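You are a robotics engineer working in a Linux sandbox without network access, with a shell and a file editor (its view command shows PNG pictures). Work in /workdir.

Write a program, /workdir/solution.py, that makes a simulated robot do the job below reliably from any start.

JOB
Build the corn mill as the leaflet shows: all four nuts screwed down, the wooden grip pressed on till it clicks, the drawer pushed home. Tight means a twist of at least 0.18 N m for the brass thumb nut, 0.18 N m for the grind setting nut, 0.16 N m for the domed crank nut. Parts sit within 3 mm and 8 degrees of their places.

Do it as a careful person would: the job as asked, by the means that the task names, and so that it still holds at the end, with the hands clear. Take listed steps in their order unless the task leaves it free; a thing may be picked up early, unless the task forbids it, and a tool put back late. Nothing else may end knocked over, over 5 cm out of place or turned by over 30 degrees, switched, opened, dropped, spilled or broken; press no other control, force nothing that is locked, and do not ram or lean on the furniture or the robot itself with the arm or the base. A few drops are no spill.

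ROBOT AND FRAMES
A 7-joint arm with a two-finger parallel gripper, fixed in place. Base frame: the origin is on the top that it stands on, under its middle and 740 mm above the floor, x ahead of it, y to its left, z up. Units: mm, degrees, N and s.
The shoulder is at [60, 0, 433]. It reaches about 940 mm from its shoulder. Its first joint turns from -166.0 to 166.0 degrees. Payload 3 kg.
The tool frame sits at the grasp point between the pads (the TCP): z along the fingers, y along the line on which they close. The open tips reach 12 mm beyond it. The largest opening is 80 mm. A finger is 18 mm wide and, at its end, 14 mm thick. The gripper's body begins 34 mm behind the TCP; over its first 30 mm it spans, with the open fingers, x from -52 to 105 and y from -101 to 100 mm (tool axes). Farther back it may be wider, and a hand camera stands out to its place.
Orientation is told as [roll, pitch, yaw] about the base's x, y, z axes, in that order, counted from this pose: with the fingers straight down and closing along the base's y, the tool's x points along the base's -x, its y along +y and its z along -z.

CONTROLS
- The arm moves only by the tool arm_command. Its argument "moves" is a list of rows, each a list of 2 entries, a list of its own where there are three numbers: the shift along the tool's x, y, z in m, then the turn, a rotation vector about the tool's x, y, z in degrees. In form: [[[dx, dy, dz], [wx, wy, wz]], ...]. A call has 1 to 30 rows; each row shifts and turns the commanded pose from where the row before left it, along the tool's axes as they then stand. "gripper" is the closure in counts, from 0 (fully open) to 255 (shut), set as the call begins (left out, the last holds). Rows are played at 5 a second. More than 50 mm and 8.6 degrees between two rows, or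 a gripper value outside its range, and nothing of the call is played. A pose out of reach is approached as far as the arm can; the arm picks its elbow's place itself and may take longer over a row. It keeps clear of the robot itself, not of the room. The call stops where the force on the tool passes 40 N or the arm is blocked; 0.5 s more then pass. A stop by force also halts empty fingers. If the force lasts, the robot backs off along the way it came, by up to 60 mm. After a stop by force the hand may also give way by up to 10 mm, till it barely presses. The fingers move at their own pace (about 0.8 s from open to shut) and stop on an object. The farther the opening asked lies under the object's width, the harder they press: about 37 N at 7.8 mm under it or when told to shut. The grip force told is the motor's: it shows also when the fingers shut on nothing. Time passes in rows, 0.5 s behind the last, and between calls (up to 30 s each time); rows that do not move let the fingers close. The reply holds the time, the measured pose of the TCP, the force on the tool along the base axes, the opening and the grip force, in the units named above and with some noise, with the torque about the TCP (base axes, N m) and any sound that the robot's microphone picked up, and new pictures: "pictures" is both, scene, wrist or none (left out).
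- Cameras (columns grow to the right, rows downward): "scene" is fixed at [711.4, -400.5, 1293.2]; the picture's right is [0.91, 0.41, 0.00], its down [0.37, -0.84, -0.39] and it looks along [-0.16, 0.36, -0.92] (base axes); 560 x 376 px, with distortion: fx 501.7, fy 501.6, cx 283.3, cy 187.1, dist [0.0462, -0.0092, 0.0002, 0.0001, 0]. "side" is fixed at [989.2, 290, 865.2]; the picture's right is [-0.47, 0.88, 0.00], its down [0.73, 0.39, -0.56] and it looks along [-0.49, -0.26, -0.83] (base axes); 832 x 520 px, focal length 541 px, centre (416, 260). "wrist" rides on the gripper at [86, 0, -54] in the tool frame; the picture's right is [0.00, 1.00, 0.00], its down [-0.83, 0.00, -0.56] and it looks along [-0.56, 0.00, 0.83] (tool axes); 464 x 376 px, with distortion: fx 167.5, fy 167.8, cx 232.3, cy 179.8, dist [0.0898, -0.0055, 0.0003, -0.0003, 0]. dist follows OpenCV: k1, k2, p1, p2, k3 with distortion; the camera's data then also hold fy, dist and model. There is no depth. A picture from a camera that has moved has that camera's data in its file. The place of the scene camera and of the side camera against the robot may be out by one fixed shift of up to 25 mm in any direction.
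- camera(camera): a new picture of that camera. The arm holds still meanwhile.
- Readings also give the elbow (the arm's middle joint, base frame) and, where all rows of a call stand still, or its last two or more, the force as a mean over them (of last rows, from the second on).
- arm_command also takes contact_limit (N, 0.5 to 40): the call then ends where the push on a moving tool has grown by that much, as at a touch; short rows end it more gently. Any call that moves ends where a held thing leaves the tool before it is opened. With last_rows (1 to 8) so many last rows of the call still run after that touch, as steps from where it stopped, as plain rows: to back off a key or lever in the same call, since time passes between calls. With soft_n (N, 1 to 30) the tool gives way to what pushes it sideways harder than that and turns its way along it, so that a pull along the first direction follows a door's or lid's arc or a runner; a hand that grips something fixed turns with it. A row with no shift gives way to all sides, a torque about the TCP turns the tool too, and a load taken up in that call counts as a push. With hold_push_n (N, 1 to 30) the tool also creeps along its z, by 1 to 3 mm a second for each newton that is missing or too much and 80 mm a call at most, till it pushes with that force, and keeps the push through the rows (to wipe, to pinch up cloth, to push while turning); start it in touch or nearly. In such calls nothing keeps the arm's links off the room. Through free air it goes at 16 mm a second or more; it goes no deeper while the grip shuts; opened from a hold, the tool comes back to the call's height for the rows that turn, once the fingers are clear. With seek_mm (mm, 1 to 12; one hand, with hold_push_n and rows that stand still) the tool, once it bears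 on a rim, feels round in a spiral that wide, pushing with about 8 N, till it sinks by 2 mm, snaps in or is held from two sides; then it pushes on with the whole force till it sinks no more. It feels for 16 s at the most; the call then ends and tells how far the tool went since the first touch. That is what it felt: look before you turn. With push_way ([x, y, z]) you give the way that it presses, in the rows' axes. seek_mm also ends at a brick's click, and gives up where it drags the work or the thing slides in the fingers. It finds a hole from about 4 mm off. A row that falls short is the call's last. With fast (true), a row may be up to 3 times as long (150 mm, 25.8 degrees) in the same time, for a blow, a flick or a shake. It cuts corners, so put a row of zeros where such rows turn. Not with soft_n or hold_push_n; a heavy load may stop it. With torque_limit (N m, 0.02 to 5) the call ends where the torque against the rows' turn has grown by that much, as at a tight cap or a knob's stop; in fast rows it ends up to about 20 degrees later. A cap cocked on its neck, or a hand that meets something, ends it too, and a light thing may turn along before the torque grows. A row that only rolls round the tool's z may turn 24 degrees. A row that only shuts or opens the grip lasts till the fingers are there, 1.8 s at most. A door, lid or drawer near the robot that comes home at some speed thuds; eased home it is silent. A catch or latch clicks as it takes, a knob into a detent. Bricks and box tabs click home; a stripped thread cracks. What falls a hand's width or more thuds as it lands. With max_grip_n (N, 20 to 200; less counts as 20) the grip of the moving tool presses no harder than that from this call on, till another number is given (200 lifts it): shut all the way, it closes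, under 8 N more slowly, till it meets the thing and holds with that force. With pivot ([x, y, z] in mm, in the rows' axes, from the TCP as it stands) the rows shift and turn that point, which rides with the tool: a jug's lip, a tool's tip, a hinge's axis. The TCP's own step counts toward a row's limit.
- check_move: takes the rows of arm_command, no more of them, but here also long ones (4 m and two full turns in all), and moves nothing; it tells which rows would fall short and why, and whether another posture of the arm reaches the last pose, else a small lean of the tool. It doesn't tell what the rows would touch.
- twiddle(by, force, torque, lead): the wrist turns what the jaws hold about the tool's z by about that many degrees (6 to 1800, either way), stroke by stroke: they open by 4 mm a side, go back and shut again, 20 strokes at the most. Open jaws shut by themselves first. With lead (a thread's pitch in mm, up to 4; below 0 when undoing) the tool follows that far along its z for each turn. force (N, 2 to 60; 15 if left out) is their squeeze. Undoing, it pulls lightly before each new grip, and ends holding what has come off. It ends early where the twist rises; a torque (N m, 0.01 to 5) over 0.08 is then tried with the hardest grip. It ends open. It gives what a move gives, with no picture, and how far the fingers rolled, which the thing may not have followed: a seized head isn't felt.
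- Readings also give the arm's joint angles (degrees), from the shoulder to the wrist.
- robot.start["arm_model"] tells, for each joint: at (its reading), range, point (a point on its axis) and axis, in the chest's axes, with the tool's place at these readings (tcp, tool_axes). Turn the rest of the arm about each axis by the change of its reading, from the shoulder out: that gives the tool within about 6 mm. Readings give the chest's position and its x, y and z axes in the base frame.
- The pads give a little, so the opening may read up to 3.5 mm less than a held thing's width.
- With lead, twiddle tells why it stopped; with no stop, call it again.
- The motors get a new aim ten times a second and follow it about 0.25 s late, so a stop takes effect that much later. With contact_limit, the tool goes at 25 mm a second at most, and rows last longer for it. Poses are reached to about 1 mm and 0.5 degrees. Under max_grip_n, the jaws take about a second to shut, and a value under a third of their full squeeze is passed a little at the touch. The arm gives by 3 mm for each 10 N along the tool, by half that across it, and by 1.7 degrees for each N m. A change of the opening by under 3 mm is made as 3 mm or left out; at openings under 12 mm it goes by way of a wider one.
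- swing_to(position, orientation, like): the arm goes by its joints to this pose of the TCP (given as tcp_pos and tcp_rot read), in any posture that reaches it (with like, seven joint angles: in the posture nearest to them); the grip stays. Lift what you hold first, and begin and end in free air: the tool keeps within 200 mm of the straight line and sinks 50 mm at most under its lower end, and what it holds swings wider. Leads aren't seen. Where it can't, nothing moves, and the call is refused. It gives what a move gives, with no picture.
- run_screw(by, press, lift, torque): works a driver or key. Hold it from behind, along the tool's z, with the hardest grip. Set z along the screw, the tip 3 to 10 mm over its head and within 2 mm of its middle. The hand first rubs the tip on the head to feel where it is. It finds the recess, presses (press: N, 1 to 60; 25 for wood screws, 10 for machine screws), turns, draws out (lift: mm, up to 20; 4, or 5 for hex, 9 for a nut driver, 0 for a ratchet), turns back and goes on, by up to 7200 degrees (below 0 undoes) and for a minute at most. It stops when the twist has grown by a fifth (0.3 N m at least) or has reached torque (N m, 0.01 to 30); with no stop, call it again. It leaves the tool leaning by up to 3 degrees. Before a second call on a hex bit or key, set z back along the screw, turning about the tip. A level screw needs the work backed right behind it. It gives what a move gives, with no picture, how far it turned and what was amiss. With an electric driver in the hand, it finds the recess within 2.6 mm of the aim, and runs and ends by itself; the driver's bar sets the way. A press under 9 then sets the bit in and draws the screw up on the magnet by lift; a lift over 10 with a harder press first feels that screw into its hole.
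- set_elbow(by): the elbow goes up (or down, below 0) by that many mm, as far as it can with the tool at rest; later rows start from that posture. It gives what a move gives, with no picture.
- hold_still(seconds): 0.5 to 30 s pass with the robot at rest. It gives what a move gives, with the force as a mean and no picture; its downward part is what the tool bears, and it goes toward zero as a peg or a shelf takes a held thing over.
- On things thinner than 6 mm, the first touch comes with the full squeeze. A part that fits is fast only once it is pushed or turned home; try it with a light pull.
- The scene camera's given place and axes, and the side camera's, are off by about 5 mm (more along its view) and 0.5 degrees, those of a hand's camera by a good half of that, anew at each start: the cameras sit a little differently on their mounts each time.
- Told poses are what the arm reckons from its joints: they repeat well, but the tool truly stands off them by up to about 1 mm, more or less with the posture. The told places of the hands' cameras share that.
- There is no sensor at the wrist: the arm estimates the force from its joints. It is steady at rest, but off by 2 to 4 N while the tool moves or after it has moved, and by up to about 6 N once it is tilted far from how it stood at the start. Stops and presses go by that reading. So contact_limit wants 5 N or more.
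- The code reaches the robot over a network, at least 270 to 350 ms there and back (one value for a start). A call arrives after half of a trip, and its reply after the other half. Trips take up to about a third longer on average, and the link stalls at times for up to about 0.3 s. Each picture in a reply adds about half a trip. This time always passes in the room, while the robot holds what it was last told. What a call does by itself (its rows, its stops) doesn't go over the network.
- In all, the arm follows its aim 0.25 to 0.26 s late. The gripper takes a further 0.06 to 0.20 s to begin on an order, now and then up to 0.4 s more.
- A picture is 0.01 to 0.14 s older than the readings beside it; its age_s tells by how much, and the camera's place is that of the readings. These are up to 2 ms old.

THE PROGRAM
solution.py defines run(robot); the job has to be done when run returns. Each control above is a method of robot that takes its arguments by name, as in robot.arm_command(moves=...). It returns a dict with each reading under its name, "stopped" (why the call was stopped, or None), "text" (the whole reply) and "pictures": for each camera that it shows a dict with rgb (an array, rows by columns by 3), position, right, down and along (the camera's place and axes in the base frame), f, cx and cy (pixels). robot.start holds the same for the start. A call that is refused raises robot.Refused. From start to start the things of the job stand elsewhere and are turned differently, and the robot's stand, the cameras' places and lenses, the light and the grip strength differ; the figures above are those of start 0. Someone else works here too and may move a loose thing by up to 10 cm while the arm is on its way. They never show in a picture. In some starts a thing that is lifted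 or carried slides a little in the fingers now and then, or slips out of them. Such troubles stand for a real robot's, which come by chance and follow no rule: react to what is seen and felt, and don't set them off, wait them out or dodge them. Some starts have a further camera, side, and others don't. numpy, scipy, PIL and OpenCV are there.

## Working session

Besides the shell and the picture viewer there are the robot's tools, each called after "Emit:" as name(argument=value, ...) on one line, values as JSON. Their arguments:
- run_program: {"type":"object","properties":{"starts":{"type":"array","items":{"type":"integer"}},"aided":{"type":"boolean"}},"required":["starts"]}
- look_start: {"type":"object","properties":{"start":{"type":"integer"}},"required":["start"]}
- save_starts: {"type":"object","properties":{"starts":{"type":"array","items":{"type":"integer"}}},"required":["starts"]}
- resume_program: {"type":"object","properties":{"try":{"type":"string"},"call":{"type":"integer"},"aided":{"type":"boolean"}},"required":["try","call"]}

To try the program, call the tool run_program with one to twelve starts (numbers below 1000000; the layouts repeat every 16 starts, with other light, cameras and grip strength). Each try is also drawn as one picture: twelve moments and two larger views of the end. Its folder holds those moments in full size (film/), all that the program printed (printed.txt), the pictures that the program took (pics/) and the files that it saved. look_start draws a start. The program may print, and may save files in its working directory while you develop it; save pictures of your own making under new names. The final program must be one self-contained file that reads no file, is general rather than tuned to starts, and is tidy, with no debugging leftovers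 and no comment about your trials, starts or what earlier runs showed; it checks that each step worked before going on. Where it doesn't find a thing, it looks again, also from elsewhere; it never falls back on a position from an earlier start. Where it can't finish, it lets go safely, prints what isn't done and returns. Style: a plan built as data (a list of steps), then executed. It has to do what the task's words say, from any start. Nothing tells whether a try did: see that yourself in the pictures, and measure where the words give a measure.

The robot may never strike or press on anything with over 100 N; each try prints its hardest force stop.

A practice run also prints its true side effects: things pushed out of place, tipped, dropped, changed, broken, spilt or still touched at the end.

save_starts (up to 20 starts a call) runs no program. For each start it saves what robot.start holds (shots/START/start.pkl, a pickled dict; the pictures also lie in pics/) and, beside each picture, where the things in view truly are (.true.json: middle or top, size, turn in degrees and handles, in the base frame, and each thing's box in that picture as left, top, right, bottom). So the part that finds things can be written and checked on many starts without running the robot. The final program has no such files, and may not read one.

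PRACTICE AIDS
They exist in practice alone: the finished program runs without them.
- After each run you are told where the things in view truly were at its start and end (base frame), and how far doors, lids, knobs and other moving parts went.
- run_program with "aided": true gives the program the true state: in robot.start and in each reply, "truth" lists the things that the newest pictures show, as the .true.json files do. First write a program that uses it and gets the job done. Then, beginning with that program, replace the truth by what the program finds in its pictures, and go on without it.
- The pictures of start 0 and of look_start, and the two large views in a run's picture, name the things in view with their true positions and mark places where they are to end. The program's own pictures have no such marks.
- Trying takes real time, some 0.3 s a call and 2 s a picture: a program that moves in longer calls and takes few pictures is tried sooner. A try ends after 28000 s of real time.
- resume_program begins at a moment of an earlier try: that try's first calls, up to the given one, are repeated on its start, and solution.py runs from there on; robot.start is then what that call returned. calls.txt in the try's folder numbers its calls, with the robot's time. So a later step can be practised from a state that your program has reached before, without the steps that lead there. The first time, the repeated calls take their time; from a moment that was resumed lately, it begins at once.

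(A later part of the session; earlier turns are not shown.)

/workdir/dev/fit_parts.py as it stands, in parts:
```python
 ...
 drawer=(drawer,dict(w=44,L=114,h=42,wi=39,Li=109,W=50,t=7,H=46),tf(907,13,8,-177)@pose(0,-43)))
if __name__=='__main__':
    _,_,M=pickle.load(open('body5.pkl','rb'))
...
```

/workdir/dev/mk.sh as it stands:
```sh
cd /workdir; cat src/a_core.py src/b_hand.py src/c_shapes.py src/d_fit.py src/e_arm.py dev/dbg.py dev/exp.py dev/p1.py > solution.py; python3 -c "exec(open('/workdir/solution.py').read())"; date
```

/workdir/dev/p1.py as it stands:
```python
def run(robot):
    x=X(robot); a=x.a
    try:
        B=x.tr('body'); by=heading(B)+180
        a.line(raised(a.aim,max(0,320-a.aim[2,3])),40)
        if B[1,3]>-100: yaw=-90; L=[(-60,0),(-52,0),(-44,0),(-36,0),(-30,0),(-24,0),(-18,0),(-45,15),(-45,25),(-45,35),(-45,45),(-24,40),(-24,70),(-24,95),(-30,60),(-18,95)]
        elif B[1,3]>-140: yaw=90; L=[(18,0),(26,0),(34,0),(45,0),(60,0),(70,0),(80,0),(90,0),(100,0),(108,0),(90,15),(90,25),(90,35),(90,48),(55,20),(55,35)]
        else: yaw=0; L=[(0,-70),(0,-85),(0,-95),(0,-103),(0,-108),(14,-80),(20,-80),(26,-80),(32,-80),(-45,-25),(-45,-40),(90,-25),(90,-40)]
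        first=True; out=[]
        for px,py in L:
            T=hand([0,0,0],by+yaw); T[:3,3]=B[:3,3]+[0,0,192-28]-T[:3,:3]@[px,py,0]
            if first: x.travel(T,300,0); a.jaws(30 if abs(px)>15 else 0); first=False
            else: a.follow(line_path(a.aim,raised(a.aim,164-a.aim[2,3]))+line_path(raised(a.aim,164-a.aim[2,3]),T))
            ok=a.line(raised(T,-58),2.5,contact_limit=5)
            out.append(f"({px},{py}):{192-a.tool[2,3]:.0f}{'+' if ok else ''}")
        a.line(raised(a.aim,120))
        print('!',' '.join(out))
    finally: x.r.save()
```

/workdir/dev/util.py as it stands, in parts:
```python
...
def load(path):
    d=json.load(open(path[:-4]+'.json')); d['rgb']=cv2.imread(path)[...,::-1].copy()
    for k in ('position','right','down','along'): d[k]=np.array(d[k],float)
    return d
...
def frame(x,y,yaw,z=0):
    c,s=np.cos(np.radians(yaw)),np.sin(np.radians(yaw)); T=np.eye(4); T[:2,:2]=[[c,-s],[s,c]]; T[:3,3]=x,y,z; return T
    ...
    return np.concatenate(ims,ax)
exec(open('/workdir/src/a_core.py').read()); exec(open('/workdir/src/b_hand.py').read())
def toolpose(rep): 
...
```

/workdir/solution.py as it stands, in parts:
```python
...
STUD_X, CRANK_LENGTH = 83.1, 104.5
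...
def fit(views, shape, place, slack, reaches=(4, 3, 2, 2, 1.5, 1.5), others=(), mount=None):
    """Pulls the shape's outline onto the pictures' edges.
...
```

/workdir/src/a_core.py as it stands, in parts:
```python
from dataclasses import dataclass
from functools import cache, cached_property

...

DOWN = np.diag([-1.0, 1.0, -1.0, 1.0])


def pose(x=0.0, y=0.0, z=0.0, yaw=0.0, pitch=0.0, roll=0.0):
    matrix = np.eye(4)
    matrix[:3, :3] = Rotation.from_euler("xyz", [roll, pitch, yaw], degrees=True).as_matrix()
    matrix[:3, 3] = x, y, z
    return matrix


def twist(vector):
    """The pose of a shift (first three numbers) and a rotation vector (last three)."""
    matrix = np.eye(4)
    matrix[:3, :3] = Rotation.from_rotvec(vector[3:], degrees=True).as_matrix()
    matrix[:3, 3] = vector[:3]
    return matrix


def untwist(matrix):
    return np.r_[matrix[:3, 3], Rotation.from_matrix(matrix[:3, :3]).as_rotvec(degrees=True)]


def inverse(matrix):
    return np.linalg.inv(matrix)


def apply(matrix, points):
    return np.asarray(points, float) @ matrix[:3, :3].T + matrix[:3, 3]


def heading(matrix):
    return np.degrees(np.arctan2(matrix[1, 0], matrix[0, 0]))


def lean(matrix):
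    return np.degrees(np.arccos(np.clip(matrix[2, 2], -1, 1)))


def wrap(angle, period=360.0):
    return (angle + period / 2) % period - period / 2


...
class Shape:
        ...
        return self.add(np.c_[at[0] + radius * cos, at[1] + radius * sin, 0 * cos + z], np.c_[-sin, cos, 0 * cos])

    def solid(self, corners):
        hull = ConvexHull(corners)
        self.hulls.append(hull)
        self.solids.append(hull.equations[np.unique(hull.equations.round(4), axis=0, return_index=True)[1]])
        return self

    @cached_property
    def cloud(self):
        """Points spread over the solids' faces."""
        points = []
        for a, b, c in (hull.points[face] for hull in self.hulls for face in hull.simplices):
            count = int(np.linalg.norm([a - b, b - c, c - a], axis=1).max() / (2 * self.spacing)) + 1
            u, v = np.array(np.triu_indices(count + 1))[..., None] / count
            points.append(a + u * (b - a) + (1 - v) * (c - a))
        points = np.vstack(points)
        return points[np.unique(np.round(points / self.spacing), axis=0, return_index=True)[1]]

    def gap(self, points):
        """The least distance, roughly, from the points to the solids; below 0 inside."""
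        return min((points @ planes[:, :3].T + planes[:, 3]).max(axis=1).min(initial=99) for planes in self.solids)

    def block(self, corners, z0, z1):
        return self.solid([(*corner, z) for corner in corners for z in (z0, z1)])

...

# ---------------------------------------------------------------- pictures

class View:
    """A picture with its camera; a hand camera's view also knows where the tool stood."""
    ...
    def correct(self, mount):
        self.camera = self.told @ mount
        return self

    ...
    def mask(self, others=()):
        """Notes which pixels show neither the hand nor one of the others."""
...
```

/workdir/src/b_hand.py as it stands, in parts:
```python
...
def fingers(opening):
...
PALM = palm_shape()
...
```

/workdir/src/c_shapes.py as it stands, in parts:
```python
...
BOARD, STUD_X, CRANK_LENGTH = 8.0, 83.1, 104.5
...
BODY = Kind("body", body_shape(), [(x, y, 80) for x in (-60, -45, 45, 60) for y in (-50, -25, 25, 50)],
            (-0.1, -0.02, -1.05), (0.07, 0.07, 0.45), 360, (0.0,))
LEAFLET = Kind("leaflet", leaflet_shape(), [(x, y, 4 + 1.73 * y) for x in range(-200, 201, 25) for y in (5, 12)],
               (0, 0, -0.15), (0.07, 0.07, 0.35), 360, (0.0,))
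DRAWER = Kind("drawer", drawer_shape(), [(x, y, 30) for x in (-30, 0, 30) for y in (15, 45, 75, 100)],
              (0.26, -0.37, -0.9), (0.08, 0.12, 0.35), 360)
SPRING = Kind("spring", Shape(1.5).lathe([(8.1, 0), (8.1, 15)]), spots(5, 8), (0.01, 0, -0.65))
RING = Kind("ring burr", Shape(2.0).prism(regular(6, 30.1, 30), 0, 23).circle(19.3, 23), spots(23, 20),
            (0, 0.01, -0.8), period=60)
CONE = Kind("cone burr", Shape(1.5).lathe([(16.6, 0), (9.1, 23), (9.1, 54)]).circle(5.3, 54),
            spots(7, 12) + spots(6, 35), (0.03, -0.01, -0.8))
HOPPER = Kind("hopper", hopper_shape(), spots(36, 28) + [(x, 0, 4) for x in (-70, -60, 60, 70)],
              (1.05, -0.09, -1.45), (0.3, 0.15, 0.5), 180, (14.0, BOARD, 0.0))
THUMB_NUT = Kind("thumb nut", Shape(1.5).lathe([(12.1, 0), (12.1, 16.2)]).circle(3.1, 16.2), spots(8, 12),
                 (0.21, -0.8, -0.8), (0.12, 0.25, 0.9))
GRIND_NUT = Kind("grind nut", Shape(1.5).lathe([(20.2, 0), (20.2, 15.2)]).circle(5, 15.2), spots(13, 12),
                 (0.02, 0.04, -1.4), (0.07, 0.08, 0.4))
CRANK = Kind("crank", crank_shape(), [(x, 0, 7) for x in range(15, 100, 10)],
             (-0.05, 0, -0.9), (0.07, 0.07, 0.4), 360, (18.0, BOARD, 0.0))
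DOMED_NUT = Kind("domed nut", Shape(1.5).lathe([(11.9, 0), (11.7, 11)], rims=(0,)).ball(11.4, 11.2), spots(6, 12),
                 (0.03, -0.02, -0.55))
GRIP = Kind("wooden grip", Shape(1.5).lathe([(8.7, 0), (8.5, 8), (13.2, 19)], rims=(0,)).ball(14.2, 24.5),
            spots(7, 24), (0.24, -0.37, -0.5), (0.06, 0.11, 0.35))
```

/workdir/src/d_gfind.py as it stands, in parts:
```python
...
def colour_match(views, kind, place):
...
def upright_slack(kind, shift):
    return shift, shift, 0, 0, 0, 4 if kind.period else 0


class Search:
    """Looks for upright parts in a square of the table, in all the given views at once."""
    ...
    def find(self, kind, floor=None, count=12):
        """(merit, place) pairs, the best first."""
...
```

View /workdir/dev/t.png

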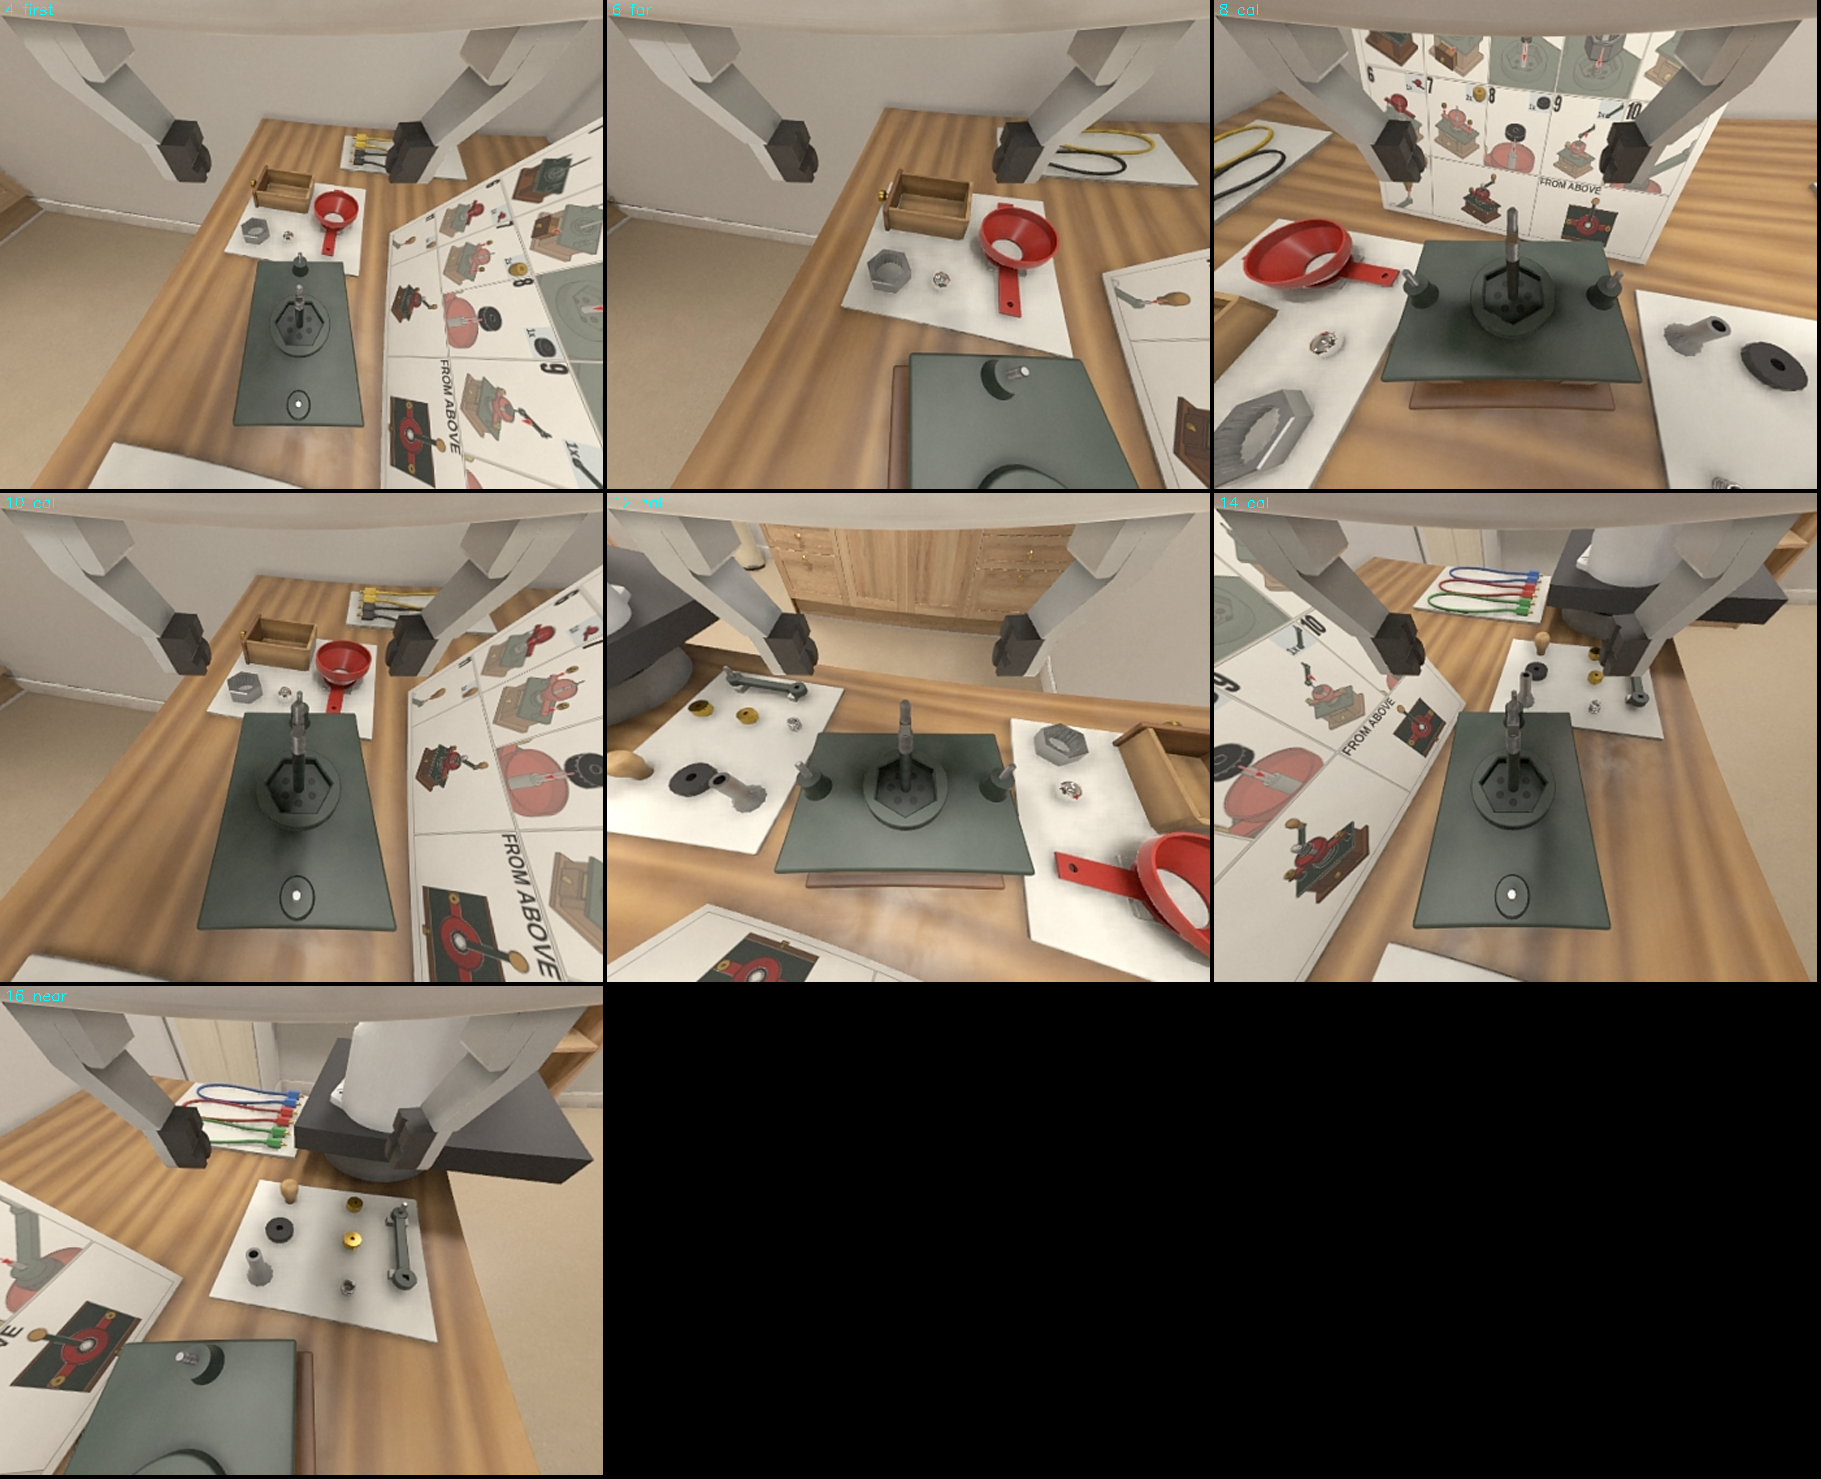

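```bash
cd /workdir && python3 - <<'EOF'
import re
p='src/a_core.py'; s=open(p).read()
old=s[s.index('    def gap(self, points):'):s.index('    def block(self')]
new='''    def way_out(self, points, direction, margin):
        """How far the solids, grown by the margin, must go in that direction to leave the points behind."""
        way = 0.0
        for planes in self.solids:
            rate = 1e-9 - planes[:, :3] @ direction
            bounds = (margin - planes[:, 3] - points @ planes[:, :3].T) / rate
            enter, leave = bounds[:, rate < 0].max(axis=1), bounds[:, rate > 0].min(axis=1)
            way = leave[leave > enter].max(initial=way)
        return way

'''
s=s.replace(old,new)
s=s.replace('''from dataclasses import dataclass
''','''from collections.abc import Callable
from dataclasses import dataclass
''')
open(p,'w').write(s)
EOF
cat > src/e_arm.py <<'EOF'


# ---------------------------------------------------------------- the arm

SHOULDER = np.array([60.0, 0.0])
CROSSING_HEIGHT = 260.0


class Trouble(Exception):
    """Something did not go as it should."""


def hand(point, yaw, pitch=0.0, roll=0.0):
    """The tool's pose with the fingers down. At yaw 0 they close along y and the camera looks towards +x."""
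    return pose(*point, yaw, pitch, roll) @ DOWN


def raised(matrix, height):
    return pose(z=height) @ matrix


def backed(tool, way):
    return tool @ pose(z=-way)


def tilt(tool):
    return lean(tool @ DOWN)


def bearing(point):
    return np.degrees(np.arctan2(point[1] - SHOULDER[1], point[0] - SHOULDER[0]))


def to_polar(tool):
    """Distance and bearing from the shoulder, height, the wrist's turn, and the tilt as a rotation vector."""
    azimuth = bearing(tool[:3, 3])
    turn = Rotation.from_matrix((pose(yaw=-azimuth) @ tool @ DOWN)[:3, :3])
    _, _, z, w = turn.as_quat()
    spin = wrap(np.degrees(2 * np.arctan2(z, w)) - 60) + 60
    leaning = (turn * Rotation.from_euler("z", -spin, degrees=True)).as_rotvec(degrees=True)
    return np.array([np.linalg.norm(tool[:2, 3] - SHOULDER), azimuth, tool[2, 3], spin, *leaning[:2]])


def from_polar(polar):
    distance, azimuth, height, spin, tilt_x, tilt_y = polar
    return pose(*SHOULDER, 0, azimuth) @ twist([distance, 0, height, tilt_x, tilt_y, 0]) @ pose(yaw=spin) @ DOWN


def strain(tool):
    """How awkward a pose is for the arm: by its tilt, the wrist's distance and the wrist's turn."""
    distance = np.linalg.norm(backed(tool, 210)[:2, 3] - SHOULDER)
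    spin = abs(to_polar(tool)[3] - 45)
    return (0.6 * tilt(tool) + 0.05 * abs(distance - 520) + 0.4 * max(abs(distance - 520) - 200, 0)
            + 0.03 * spin + 1.0 * max(spin - 140, 0))


def line_path(start, end, step=30.0, turn=7.0):
    """Poses along the straight line, one for each row."""
    rotation = untwist(inverse(start) @ end)[3:]
    shift = end[:3, 3] - start[:3, 3]
    count = int(np.ceil(max(np.linalg.norm(shift) / step, np.linalg.norm(rotation) / turn, 1e-6)))
    return [pose(*shift * share) @ start @ twist(np.r_[0, 0, 0, rotation * share])
            for share in np.arange(1, count + 1) / count]


def arc_path(start, end, step=42.0, turn=7.5):
    """Poses on a way round the robot's foot, with the wrist turning the way that its joint allows."""
    a, b = to_polar(start), to_polar(end)
    change = b - a
    length = np.linalg.norm([change[0], np.radians(change[1]) * max(a[0], b[0]), change[2]])
    angle = np.linalg.norm([change[1] + change[3], *change[4:]]) + 0.3 * abs(change[1])
    count = int(np.ceil(max(length / step, angle / turn, 1e-6)))
    return [from_polar(a + change * share) for share in np.arange(1, count + 1) / count]


def above(tool):
    """The pose over the given one from which the hand can cross the table."""
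    polar = to_polar(tool)
    polar[0], polar[2] = np.clip(polar[0], 330, 700), max(polar[2], CROSSING_HEIGHT)
    return from_polar(polar)


def route(start, end):
    return line_path(start, above(start)) + arc_path(above(start), above(end)) + line_path(above(end), end)


def rows_of(start, path):
    steps = [untwist(inverse(a) @ b) for a, b in zip([start, *path], path)]
    return [[(step[:3] / 1000).tolist(), step[3:].tolist()] for step in steps]


def closure(opening):
    return int(round(255 * (1 - opening / 80)))


class Arm:
    """Keeps track of the commanded pose (aim) and the measured one (tool)."""

    def __init__(self, robot):
        self.robot = robot
        self.read(robot.start)
        self.aim = self.tool

    def read(self, reply):
        self.reply = reply
        roll, pitch, yaw = reply["tcp_rot"]
        self.tool = hand(reply["tcp_pos"], yaw, pitch, roll)
        self.opening = reply["gripper_width"]
        self.force = np.array(reply["wrist_force"], float)

    def call(self, control, **arguments):
        """Runs a control that moves the arm in its own way."""
        self.read(getattr(self.robot, control)(**arguments))
        self.aim = self.tool
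        return self.reply

    def follow(self, path, **options):
        """Plays the poses as rows; tells whether the arm got through them."""
        for first in range(0, len(path), 30):
            piece = path[first:first + 30]
            self.read(self.robot.arm_command(moves=rows_of(self.aim, piece), **options))
            self.aim = piece[-1]
            if self.reply["stopped"] or "out of reach" in self.reply["text"]:
                self.aim = self.tool
                return False
        if "hold_push_n" in options or "soft_n" in options:
            self.aim = self.tool
        return True

    def line(self, end, step=30.0, turn=7.0, rest=0, **options):
        return self.follow(line_path(self.aim, end, step, turn) + [end] * rest, **options)

    def move(self, path, **options):
        """Follows a path through free air and comes to rest at its end."""
        if not self.follow(path + path[-1:], **options):
            miss = untwist(inverse(self.tool) @ path[-1])
            if self.reply["stopped"] or np.linalg.norm(miss[:3]) > 10 or np.linalg.norm(miss[3:]) > 10:
                raise Trouble(f"the arm did not get there ({self.reply['stopped'] or 'out of reach'})")

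    def go(self, end, **options):
        self.move(line_path(self.aim, end), **options)

    def travel(self, end, **options):
        self.move(route(self.aim, end), **options)

    def reaches(self, path):
        rows = rows_of(self.aim, path[::-len(path) // 30][::-1])
        try:
            return "every row is in reach" in self.robot.check_move(moves=rows)["text"]
        except self.robot.Refused:
            return False

    def jaws(self, opening):
        self.follow([self.aim], gripper=closure(opening))
EOF
cat > src/f_bench.py <<'EOF'


# ---------------------------------------------------------------- what is known of the table

KIT = (HOPPER, DRAWER, CRANK, CONE, RING, GRIND_NUT, GRIP, THUMB_NUT, THUMB_NUT, SPRING, DOMED_NUT)


@dataclass(eq=False)
class Part:
    kind: Kind
    place: np.ndarray
    fitted: bool = False


def overlap(a, b):
    """Whether the two parts would take up the same room."""
    return any(one.kind.shape.way_out(apply(inverse(one.place) @ other.place, other.kind.probes), UP, 2.0) > 0
               for one, other in ((a, b), (b, a)))


class Bench:
    """The mill, the leaflet and the parts, as the cameras have shown them."""

    def __init__(self, arm):
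        self.arm, self.mount = arm, np.eye(4)
        self.mill, self.parts = None, []

    def others(self, *but):
        return [(part.kind.shape, part.place) for part in self.parts if part not in but]

    def look(self):
        picture = self.arm.robot.camera(camera="wrist")["pictures"]["wrist"]
        return View(picture, self.arm.tool, self.arm.opening).correct(self.mount)

    def look_from(self, tool):
        self.arm.move(arc_path(self.arm.aim, tool), gripper=0)
        return self.look()

    def find_mill(self):
        """Picks the mill out of the fixed cameras' pictures, and makes sure of it from above."""
        pictures = self.arm.robot.start["pictures"]
        guesses = [guess for name in ("scene", "side") if name in pictures
                   for guess in Search([View(pictures[name])], (350, -150), 750, 5.0).find(BODY, count=6)]
        for _, guess in sorted(guesses, key=lambda pair: -pair[0])[:6]:
            self.arm.travel(above(hand([*guess[:2, 3], 320], bearing(guess[:2, 3]))), gripper=0)
            found = Search([self.look()], guess[:2, 3], 250, 3.0).find(BODY, count=4)
            note("mill", [round(merit, 2) for merit, _ in found])
            if found and found[0][0] > 0.22:
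                return found[0][1]
        raise Trouble("the mill's body is not to be seen")

    def survey(self):
        """Finds the mill, tunes the hand camera on it from four sides, and finds the rest."""
        guess = self.find_mill()
        outward = heading(guess) + 180 * (abs(wrap(heading(guess) - bearing(guess[:2, 3]))) > 90)
        views = [self.look_from(hand([*guess[:2, 3], 225], outward + turn)) for turn in (-90, 0, 90, 175)]
        fits = [fit(views, BODY.shape, guess @ pose(yaw=turn), (5, 5, 0, 0, 0, 3),
                    (8, 8, 6, 6, 4, 4, 3, 2, 2, 1.5, 1.5), mount=np.eye(4)) for turn in (0, 180)]
        place, support, self.mount = max(fits, key=lambda result: result[1])
        note("calibration", show(place), [round(result[1], 2) for result in fits], untwist(self.mount).round(2))
        if support < 0.3:
            raise Trouble("the mill's body does not look as it should")
        self.mill = Part(BODY, place, fitted=True)
        self.parts = [self.mill]
        views = [view.correct(self.mount) for view in views]
        self.find_leaflet(views)
        self.take_stock(views + self.side_views())

    def side_views(self):
        """Pictures of the table on both sides of the mill."""
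        tools = [self.mill.place @ hand((side * 150, -70, 225), 90 - side * 85) for side in (1, -1)]
        return [self.look_from(tool) for tool in sorted(tools, key=lambda tool: -to_polar(tool)[3])]

    def find_leaflet(self, views):
        for merit, place in Search(views, self.mill.place[:2, 3], 480, 5.0, self.others()).find(LEAFLET, count=8):
            if (inverse(place) @ self.mill.place)[1, 3] > 0:
                place = place @ pose(yaw=180)
            note("leaflet", round(merit, 2), show(inverse(self.mill.place) @ place))
            if merit > 0.3:
                self.parts.append(Part(LEAFLET, place))
                return

    def take_stock(self, views):
        """Looks in the views for the parts of the kit that are not accounted for."""
        missing = list(KIT)
        for part in self.parts:
            if part.kind in missing:
                missing.remove(part.kind)
        search = Search(views, self.mill.place[:2, 3], 448, 2.0, self.others())
        found = [(merit, Part(kind, place)) for kind in set(missing)
                 for merit, place in search.find(kind, count=4 if kind.period else 14)]
        for merit, part in sorted(found, key=lambda pair: -pair[0]):
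            if merit > 0.25 and part.kind in missing and not any(overlap(part, other) for other in self.parts):
                note("found", part.kind.name, round(merit, 2), versus(part))
                missing.remove(part.kind)
                self.parts.append(part)

    def loose(self, kind):
        """A part of that kind that lies on the table, the one nearest to the mill."""
        for _ in range(3):
            parts = [part for part in self.parts if part.kind is kind and not part.fitted]
            if parts:
                return min(parts, key=lambda part: np.linalg.norm(part.place[:2, 3] - self.mill.place[:2, 3]))
            self.arm.go(above(self.arm.aim))
            self.take_stock(self.side_views())
        raise Trouble(f"the {kind.name} is not to be seen")

    def sight(self, part):
        """Measures a loose part from close by; one that is not where it was is forgotten."""
        others = self.others(part)
        view = self.look().mask(others)
        place, support, _ = fit([view], part.kind.shape, part.place, upright_slack(part.kind, 5),
                                (6, 4, 3, 2, 1.5, 1.5), others)
        merit = support * (0.3 + 0.7 * colour_match([view], part.kind, place))
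        note("sight", part.kind.name, round(support, 2), round(merit, 2), change(part.place, place), versus(Part(part.kind, place)))
        if merit < 0.25:
            self.parts.remove(part)
            raise Trouble(f"the {part.kind.name} is no longer where it was")
        part.place = place

    def sight_mill(self, view):
        """Follows the mill, with all that is on it, to where the view shows it."""
        place, support, _ = fit([view], BODY.shape, self.mill.place, (2, 2, 0, 0, 0, 1), others=self.others(self.mill))
        note("sight mill", round(support, 2), change(self.mill.place, place), versus(Part(BODY, place)))
        if support > 0.25:
            shift = place @ inverse(self.mill.place)
            for part in self.parts:
                if part.fitted:
                    part.place = shift @ part.place

    def cloud(self, near, *but):
        """Points on the things round a place."""
        points = np.vstack([apply(place, shape.cloud) for shape, place in self.others(*but)])
        return points[np.linalg.norm(points[:, :2] - near[:2], axis=1) < 300]
EOF
cat > src/g_hold.py <<'EOF'


# ---------------------------------------------------------------- ways to hold the parts

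PITCHES = (0, 15, -15, 30, -30, 42, 52)


@dataclass(frozen=True, eq=False)
class Hold:
    tool: np.ndarray  # the tool's pose in the part's frame
    width: float  # what the jaws read when they hold it
    cant: float = 0.0  # how far the hand leans across a wall, which the part follows as the jaws shut

    @property
    def opening(self):
        return round(self.width + 13)

    def grasp(self, place):
        return place @ self.tool @ pose(roll=self.cant)


def holds_across(width, height, x=0.0, yaws=range(0, 360, 30)):
    """Holds that take a part between the jaws, with the finger tips just above its foot at the lowest."""
    def lowest(pitch):
        return 1.5 + 12.5 * np.cos(np.radians(pitch)) + 9.5 * np.sin(np.radians(abs(pitch)))
    return [Hold(hand((x, 0, max(height, lowest(pitch))), yaw, pitch), width) for yaw in yaws for pitch in PITCHES]


HOLDS = {
    DRAWER: [Hold(hand((side * 41.2, 17, 39), yaw), 4.0, cant)
             for side in (-1, 1) for yaw in (90, 270) for cant in (0, -8, 8, -14, 14, -20, 20, -28, 28)],
    SPRING: holds_across(17, 0),
    RING: holds_across(52, 24, yaws=range(30, 360, 60)),
    CONE: holds_across(17, 52),
    HOPPER: [Hold(pose(yaw=turn) @ hand((44.6, 0, 43), yaw), 3.0) for turn in range(0, 360, 30) for yaw in (90, 270)],
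    THUMB_NUT: holds_across(24.5, 16),
    GRIND_NUT: holds_across(40, 0),
    CRANK: holds_across(13.5, 0, 24, (0, 180)),
    DOMED_NUT: holds_across(23, 0),
    GRIP: holds_across(27.5, 28),
}


def way_out(tool, opening, points, direction):
    """How far the hand must go in that direction to be clear of the points."""
    points, direction = apply(inverse(tool), points), direction @ tool[:3, :3]
    return max(PALM.way_out(points, direction, 3.0), fingers(opening).way_out(points, direction, 1.0))


def can_enter(tool, opening, points):
    return apply(tool, PALM.corners)[:, 2].min() > BOARD + 6 and way_out(tool, opening, points, -tool[:3, 2]) == 0
EOF
cat > src/h_steps.py <<'EOF'


# ---------------------------------------------------------------- handling parts

STAND_OFF = 70.0


class Job:
    """The robot at its work: takes parts, brings them to the mill and lets them go."""

    def __init__(self, robot):
        self.arm = Arm(robot)
        self.bench = Bench(self.arm)
        self.part = self.hold = self.held = None

    def on_mill(self, place):
        return self.bench.mill.place @ place

    def placings(self, step, held, opening, points, falls):
        """The ways to set a held part on its seat, the easiest first, as (cost, seat, fall)."""
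        options = []
        for turn in np.arange(0, 360, step.kind.period or 30):
            seat = step.seat @ pose(yaw=turn)
            tool = self.on_mill(seat) @ inverse(held)
            key = (tool.round(1) + 0.0).tobytes()
            if key not in falls:
                falls[key] = way_out(tool, opening, points, UP)
            if falls[key] <= step.fall:
                options.append((strain(tool) + step.fall_cost * falls[key], seat, falls[key]))
        return sorted(options, key=lambda option: option[0])

    def choose_hold(self, part, step):
        """The easiest hold with room for the hand, both where the part lies and where it goes."""
        round_part, round_seat = (self.bench.cloud(place[:3, 3], part) for place in (part.place, self.on_mill(step.seat)))
        options, falls = [], {}
        for hold in HOLDS[part.kind]:
            grasp = hold.grasp(part.place)
            if can_enter(grasp, hold.opening, round_part):
                placings = self.placings(step, inverse(hold.tool), hold.opening, round_seat, falls)
                if placings:
                    options.append((strain(grasp) + placings[0][0], hold))
        for cost, hold in sorted(options, key=lambda option: option[0]):
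            grasp = hold.grasp(part.place)
            if self.arm.reaches(route(self.arm.aim, backed(grasp, STAND_OFF)) + [backed(grasp, -4), raised(grasp, 18)]):
                note("hold", len(options), round(cost), to_polar(grasp).round(), hold.cant)
                return hold
        raise Trouble(f"the hand cannot get at the {part.kind.name}")

    def pick_up(self, step):
        arm, part = self.arm, self.bench.loose(step.kind)
        hold = self.choose_hold(part, step)
        arm.travel(backed(hold.grasp(part.place), STAND_OFF), gripper=0)
        self.bench.sight(part)
        grasp = hold.grasp(part.place)
        arm.go(backed(grasp, 45), gripper=closure(hold.opening))
        if not arm.line(grasp, 4, rest=1, contact_limit=8):
            raise Trouble(f"the fingers met something on the way to the {part.kind.name}")
        arm.jaws(0)
        if abs(arm.opening - hold.width) > 3:
            raise Trouble(f"the jaws did not get hold of the {part.kind.name}")
        self.part, self.hold = part, hold
        self.held = inverse(arm.tool @ pose(roll=-hold.cant)) @ part.place
        self.held[1, 3] = inverse(hold.tool)[1, 3]
        note("held", change(inverse(hold.tool), self.held))
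        probe(self, "closed")
        lifted = raised(arm.aim, 18)
        arm.move(line_path(arm.aim, lifted, 5) + line_path(lifted, backed(lifted, STAND_OFF - 18), 15))

    def sight_held(self):
        """Measures the mill, and how the part sits in the fingers."""
        part = self.part
        part.place = self.arm.tool @ self.held
        view = self.bench.look()
        self.bench.sight_mill(view)
        place, support, _ = fit([view], part.kind.shape, part.place, (2, 2, 2, 3, 3, 2 if part.kind.period else 0))
        note("in hand", round(support, 2), change(part.place, place), versus(part), versus(Part(part.kind, place)))
        if part.kind.period >= 180 and support > 0.3:
            self.held = inverse(self.arm.tool) @ place

    def bring(self, step):
        """Carries the held part to where it starts onto its seat; returns that seat and how far it will fall."""
        arm = self.arm
        points = self.bench.cloud(self.on_mill(step.seat)[:3, 3], self.part)
        for cost, seat, fall in self.placings(step, inverse(self.hold.tool), self.hold.opening, points, {}):
            start, end = (self.on_mill(pose(*shift) @ seat) @ inverse(self.held) for shift in (step.start, (0, 0, fall)))
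            if arm.reaches(route(arm.aim, start) + [end]):
                note("bring", round(cost), round(fall, 1), to_polar(end).round())
                arm.travel(start)
                self.sight_held()
                return seat, fall
        raise Trouble(f"the arm cannot bring the {step.kind.name} to its place")

    def held_place(self):
        """Where the held part is, in the mill's frame."""
        return inverse(self.bench.mill.place) @ self.arm.tool @ self.held

    def lower(self, seat, fall):
        """Slides the held part down over its pin, feeling for the way where it bears."""
        arm, goal = self.arm, seat[2, 3] + fall
        for _ in range(4):
            arm.line(raised(arm.aim, goal - self.held_place()[2, 3]), 2, contact_limit=6)
            note("lower", change(seat, self.held_place()))
            if self.held_place()[2, 3] < goal + 2:
                return
            arm.follow([arm.aim] * 3, hold_push_n=7, seek_mm=3, push_way=(-UP @ arm.aim[:3, :3]).tolist())
            note("seek", change(seat, self.held_place()))
            if self.held_place()[2, 3] < goal + 2:
                return
        raise Trouble(f"the {self.part.kind.name} does not go down")

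    def let_go(self, seat):
        self.arm.jaws(self.hold.opening)
        self.part.place, self.part.fitted = self.on_mill(seat), True
        part, self.part = self.part, None
        self.arm.go(backed(self.arm.aim, 50))
        return part

    def check_seat(self, part, seat):
        self.arm.follow([self.arm.aim] * 2, gripper=0)
        view = self.bench.look()
        self.bench.sight_mill(view)
        place, support, _ = fit([view], part.kind.shape, self.on_mill(seat), (1, 1, 4, 2, 2, 2 if part.kind.period else 0),
                                others=self.bench.others(part))
        note("seat", part.kind.name, round(support, 2), change(self.on_mill(seat), place), versus(Part(part.kind, self.on_mill(seat))))
        part.place = self.on_mill(seat)

    def fitted_at(self, step):
        parts = [part for part in self.bench.parts if part.kind is step.kind and part.fitted]
        return min(parts, key=lambda part: np.linalg.norm(part.place[:3, 3] - self.on_mill(step.seat)[:3, 3]))


# ---------------------------------------------------------------- the steps

def survey(job, step):
    job.bench.survey()


def put_on(job, step):
    job.pick_up(step)
    seat, fall = job.bring(step)
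    job.arm.go(job.on_mill(pose(*step.start) @ seat) @ inverse(job.held))
    job.lower(seat, fall)
    job.check_seat(job.let_go(seat), seat)


def slide_in(job, step):
    arm = job.arm
    job.pick_up(step)
    seat, _ = job.bring(step)
    arm.go(job.on_mill(pose(0, -110, 1) @ seat) @ inverse(job.held))
    job.sight_held()
    arm.go(job.on_mill(pose(0, -105, 0) @ seat) @ inverse(job.held))
    if not arm.line(job.on_mill(seat) @ inverse(job.held), 3, contact_limit=8):
        raise Trouble("the drawer does not go in")
    job.let_go(seat)


def push_home(job, step):
    arm, part = job.arm, job.fitted_at(step)
    start = job.on_mill(hand((0, -125, 54), 90, -10))
    arm.go(backed(start, 50), gripper=closure(40))
    arm.go(start)
    arm.line(job.on_mill(hand((0, -74, 54), 90, -10)), 2, contact_limit=12)
    note("pushed", untwist(inverse(job.bench.mill.place) @ arm.tool).round(1))
    arm.go(job.on_mill(hand((0, -110, 60), 90, -10)))
    arm.go(job.on_mill(hand((0, -130, 120), 90, -10)))
    job.check_seat(part, step.seat)


def screw_down(job, step):
    arm, part = job.arm, job.fitted_at(step)
    x, y, z = step.seat[:3, 3]
    opening = HOLDS[step.kind][0].opening
    yaw, sweep = (225 if x > 0 else 395, 90) if x else (315, 180)
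    start = job.on_mill(hand((x, y, z + 15), yaw))
    arm.travel(backed(start, 50), gripper=closure(opening))
    job.bench.sight_mill(job.bench.look())
    start = job.on_mill(hand((x, y, z + 15), yaw))
    if not arm.line(start, 4, contact_limit=8):
        raise Trouble(f"the fingers met something on the way to the {part.kind.name}")
    for count in range(int(step.turns * 360 / sweep)):
        reply = arm.call("twiddle", by=sweep, lead=step.lead, torque=step.torque)
        if "rose to the torque" in str(reply["stopped"]):
            break
        arm.follow(line_path(arm.aim, start, 30, 8))
        probe(job, count)
    else:
        arm.go(backed(arm.aim, 50))
        raise Trouble(f"the {part.kind.name} does not get tight")
    note("tight after", count)
    arm.go(backed(arm.aim, 50))
    job.check_seat(part, step.seat)


def press_on(job, step):
    arm, part = job.arm, job.fitted_at(step)
    top = job.on_mill(hand(apply(step.seat, (0, 0, 38.5 + 12)), 90))
    arm.travel(backed(top, 25), gripper=255)
    arm.line(backed(top, -3), 1, contact_limit=28)
    note("pressed", change(top, arm.tool))
    arm.go(backed(arm.aim, 40))
    job.check_seat(part, step.seat)


@dataclass(frozen=True, eq=False)
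class Step:
    name: str
    action: Callable
    kind: Kind = None
    seat: np.ndarray = None  # where the part is to be after the step, in the mill's frame
    start: tuple = None  # from where it is brought there, counted from the seat
    fall: float = 0.0  # how far it may slide down by itself where the hand cannot follow
    fall_cost: float = 0.1
    lead: float = 1.0
    turns: float = 0.0
    torque: float = 0.0


PLAN = [
    Step("find the mill and its parts", survey),
    Step("slide the drawer in", slide_in, DRAWER, pose(0, -98, 12.5), (0, -125, 30)),
    Step("push the drawer home", push_home, DRAWER, pose(0, -62, 11)),
    Step("put the spring on the spindle", put_on, SPRING, pose(z=80), (0, 0, 120), fall=75),
    Step("put the ring burr in its socket", put_on, RING, pose(z=80), (0, 0, 120), fall=60, fall_cost=2.0),
    Step("put the cone burr on the spindle", put_on, CONE, pose(z=96), (0, 0, 104), fall=20),
    Step("put the hopper on its studs", put_on, HOPPER, pose(z=104), (0, 0, 96), fall=17),
    Step("set the first thumb nut on its stud", put_on, THUMB_NUT, pose(STUD_X, 0, 115), (0, 0, 45)),
    Step("screw the first thumb nut down", screw_down, THUMB_NUT, pose(STUD_X, 0, 109), turns=8, torque=0.24),
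    Step("set the second thumb nut on its stud", put_on, THUMB_NUT, pose(-STUD_X, 0, 115), (0, 0, 45)),
    Step("screw the second thumb nut down", screw_down, THUMB_NUT, pose(-STUD_X, 0, 109), turns=8, torque=0.24),
    Step("set the grind nut on the spindle", put_on, GRIND_NUT, pose(z=158), (0, 0, 42)),
    Step("screw the grind nut down", screw_down, GRIND_NUT, pose(z=150), turns=12, torque=0.24),
    Step("put the crank on the square", put_on, CRANK, pose(z=167, yaw=90), (0, 0, 33)),
    Step("set the domed nut on the spindle", put_on, DOMED_NUT, pose(z=186), (0, 0, 14)),
    Step("screw the domed nut down", screw_down, DOMED_NUT, pose(z=178.5), turns=12, torque=0.22),
    Step("set the grip on the crank's pin", put_on, GRIP, pose(0, CRANK_LENGTH, 182), (0, 0, 20)),
    Step("press the grip on", press_on, GRIP, pose(0, CRANK_LENGTH, 177)),
]


def run(robot):
    job = Job(robot)
    for step in PLAN:
        begin(job, step)
        step.action(job, step)
    job.arm.go(above(raised(job.arm.aim, 50)))
EOF
python3 - <<'EOF'
p='/workdir/src/a_core.py'; s=open(p).read()
s=s.replace('''DOWN = np.diag([-1.0, 1.0, -1.0, 1.0])
''','''UP = np.array([0.0, 0.0, 1.0])
DOWN = np.diag([-1.0, 1.0, -1.0, 1.0])
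''')
s=s.replace('''    @cached_property
    def cloud(self):''','''    @cached_property
    def corners(self):
        return np.vstack([hull.points for hull in self.hulls])

    @cached_property
    def cloud(self):''')
open(p,'w').write(s)
EOF
cat > dev/dbg.py <<'EOF'


# ---- dev only
import pickle as _pk, builtins as _bi, time as _time, traceback as _tb, base64 as _b64
_LOG=[]; _SPY=[None]
def note(*a):
    _LOG.append(' '.join(str(x.tolist() if isinstance(x,np.ndarray) else x) for x in a).replace(', ',','))
def print(*a): note('PRINT',*a); _bi.print(*a)
class Spy:
    def __init__(s,robot):
        s.r=robot; s.start=robot.start; s.Refused=robot.Refused; s.log=[]; s.n=0; s.tag=''; s.truth=[]; s.last=robot.start; s.see(robot.start); s.states={}; s.log.append(('start',robot.start))
    def see(s,rep):
        for t in rep.get('truth') or []:
            old=[o for o in s.truth if o['name']==t['name']]
            if 'thumb' in t['name']:
                old=sorted(old,key=lambda o:np.linalg.norm(np.subtract(o['centre'],t['centre'])))
                old=old[:1] if old and np.linalg.norm(np.subtract(old[0]['centre'],t['centre']))<12 else []
            s.truth=[o for o in s.truth if not any(o is x for x in old)]+[dict(t,n=s.n)]
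    def __getattr__(s,name):
        def f(**k):
            try: rep=getattr(s.r,name)(**k)
            except s.Refused as e: s.n+=1; note(f'#{s.n} {name} REFUSED',str(e)[:200]); s.log.append((s.tag,{})); raise
            s.n+=1; s.see(rep)
            opts=' '.join(f'{a}={np.round(b,2).tolist() if isinstance(b,list) else b}' for a,b in k.items() if a!='moves')
            if 'tcp_pos' in rep:
                s.last=rep
                note(f"#{s.n} {name[:3]}{len(k.get('moves',[]))} {opts} t{rep['time_s']:.0f} p{rep['tcp_pos']} r{rep['tcp_rot']} F{rep['wrist_force']} M{rep['moment'][2]} w{rep['gripper_width']} g{rep['grasp_force']} j7 {rep['joint angles'][6]:.0f} ez{rep['elbow'][2]:.0f}")
            else: note(f"#{s.n} {name} {opts}")
            known=('time_s','tcp_pos','tcp_rot','wrist_force','moment','gripper_width','grasp_force','joint','elbow','chest','stops so','taken','mean force')
            for l in rep['text'].split('\n'):
                if l and not l.startswith(known): note('     >',l[:200])
            s.log.append((s.tag,rep)); return rep
        return f
    def save(s): _pk.dump(s.log,open('log.pkl','wb')); _pk.dump(s.states,open('states.pkl','wb')); open('log.txt','w').write('\n'.join(_LOG)+'\n')
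def show(T): return f"{T[:3,3].round(1).tolist()} yaw {heading(T):.1f} lean {lean(T):.1f}"
def change(A,B): return untwist(inverse(A)@B).round(1).tolist()
TRUE={'body':('corn mill body',(0,5)),'drawer':('meal drawer',(0,-44.5)),'spring':('burr spring',(0,0)),'ring burr':('ring burr',(0,0)),'cone burr':('cone burr',(0,0)),'hopper':('mill hopper',(0,0)),'thumb nut':('brass thumb nut',(0,0)),'grind nut':('grind setting nut',(0,0)),'crank':('mill crank',(-51.3,0)),'domed nut':('domed crank nut',(0,0)),'wooden grip':('wooden crank grip',(0,0))}
def versus(part):
    s=_SPY[0]; n,off=TRUE[part.kind.name]
    T=[(pose(*t['centre'][:2],t['foot_top_z'][0],t['yaw'])@pose(*off),t) for t in (s.truth if s else []) if t['name']==n]
    if not T: return 'at '+show(part.place)
    P,t=min(T,key=lambda p:np.linalg.norm(p[0][:3,3]-part.place[:3,3])); d=P[:3,3]-part.place[:3,3]
    return f"TRUE{'' if t['n']==s.n else '(old)'}{d.round(1).tolist()}" + (f" y{wrap(heading(P)-heading(part.place),part.kind.period):.0f}" if part.kind.period else '') + (f" tilt{t['tilt']}" if t['tilt'] else '')
def probe(job,what):
    if what=='closed' or what%4==3:
        job.bench.look()
        if what!='closed': note('turning',what,[(t['name'][:5],t['foot_top_z'],t['yaw']) for t in _SPY[0].truth if 'nut' in t['name'] and t['foot_top_z'][0]>90])
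def _state(job):
    b=job.bench; return dict(mount=b.mount,parts=[(p.kind.name,p.place,p.fitted) for p in b.parts])
def begin(job,step):
    s=_SPY[0]; s.tag=step.name; i=_FULL.index(step); s.states[i]=(s.n,_state(job)); note(f'== {i} {step.name} cpu{_time.process_time():.0f}')
    if job.bench.mill is None and RESUME:
        st=_pk.loads(_b64.b64decode(RESUME)); b=job.bench; b.mount=np.array(st['mount']); K={k.name:k for k in (*KIT,BODY,LEAFLET)}
        b.parts=[Part(K[n],np.array(p),f) for n,p,f in st['parts']]; b.mill=b.parts[0]
_run=run; _FULL=list(PLAN); RESUME=None; STEPS=None
def run(robot):
    s=_SPY[0]=Spy(robot)
    if STEPS is not None: PLAN[:]=[_FULL[i] for i in STEPS]
    try: _run(s)
    except Exception as e:
        note(_tb.format_exc()); _bi.print('!',s.tag,repr(e)[:150])
        try: s.camera(camera='wrist')
        except Exception: pass
    finally: s.save()
EOF
cat > dev/mk.py <<'EOF'
# mk.py [steps=0,1,2] [resume=RUN:STEP] [extra=file] | final
import sys,glob,re,pickle,base64,subprocess
a=dict((x.split('=',1)+[''])[:2] for x in sys.argv[1:])
s=''.join(open(f).read() for f in sorted(glob.glob('/workdir/src/*.py')))
if 'final' in a:
    s=re.sub(r'(?m)^\s*?(note|probe|begin)\(.*\n','',s) if False else ''.join(l for l in s.splitlines(True) if not re.match(r'\s*(note|probe|begin)\(',l))
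else:
    s+=open('/workdir/dev/dbg.py').read()
    if 'steps' in a: s+=f"STEPS={list(eval(a['steps']))}\n"
    if 'resume' in a:
        run,i=a['resume'].split(':'); n,st=pickle.load(open(f'/workdir/runs/{run}/states.pkl','rb'))[int(i)]
        st=dict(mount=st['mount'].tolist(),parts=[(p[0],p[1].tolist(),*p[2:]) for p in st['parts']])
        s+=f"RESUME={base64.b64encode(pickle.dumps(st))!r}\n"; print('resume at call',n,'(+ replayed calls)')
    if 'extra' in a: s+=open('/workdir/dev/'+a['extra']).read()
open('/workdir/solution.py','w').write(s); exec(s,{'__name__':'x'} if False else sys.modules['__main__'].__dict__); print(len(s.splitlines()),'lines'); subprocess.run('date')
EOF
rm dev/mk.sh; python3 dev/mk.py steps='[0,1,2,3,4,5,6]'
```

```text
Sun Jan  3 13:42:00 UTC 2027
1185 lines
```

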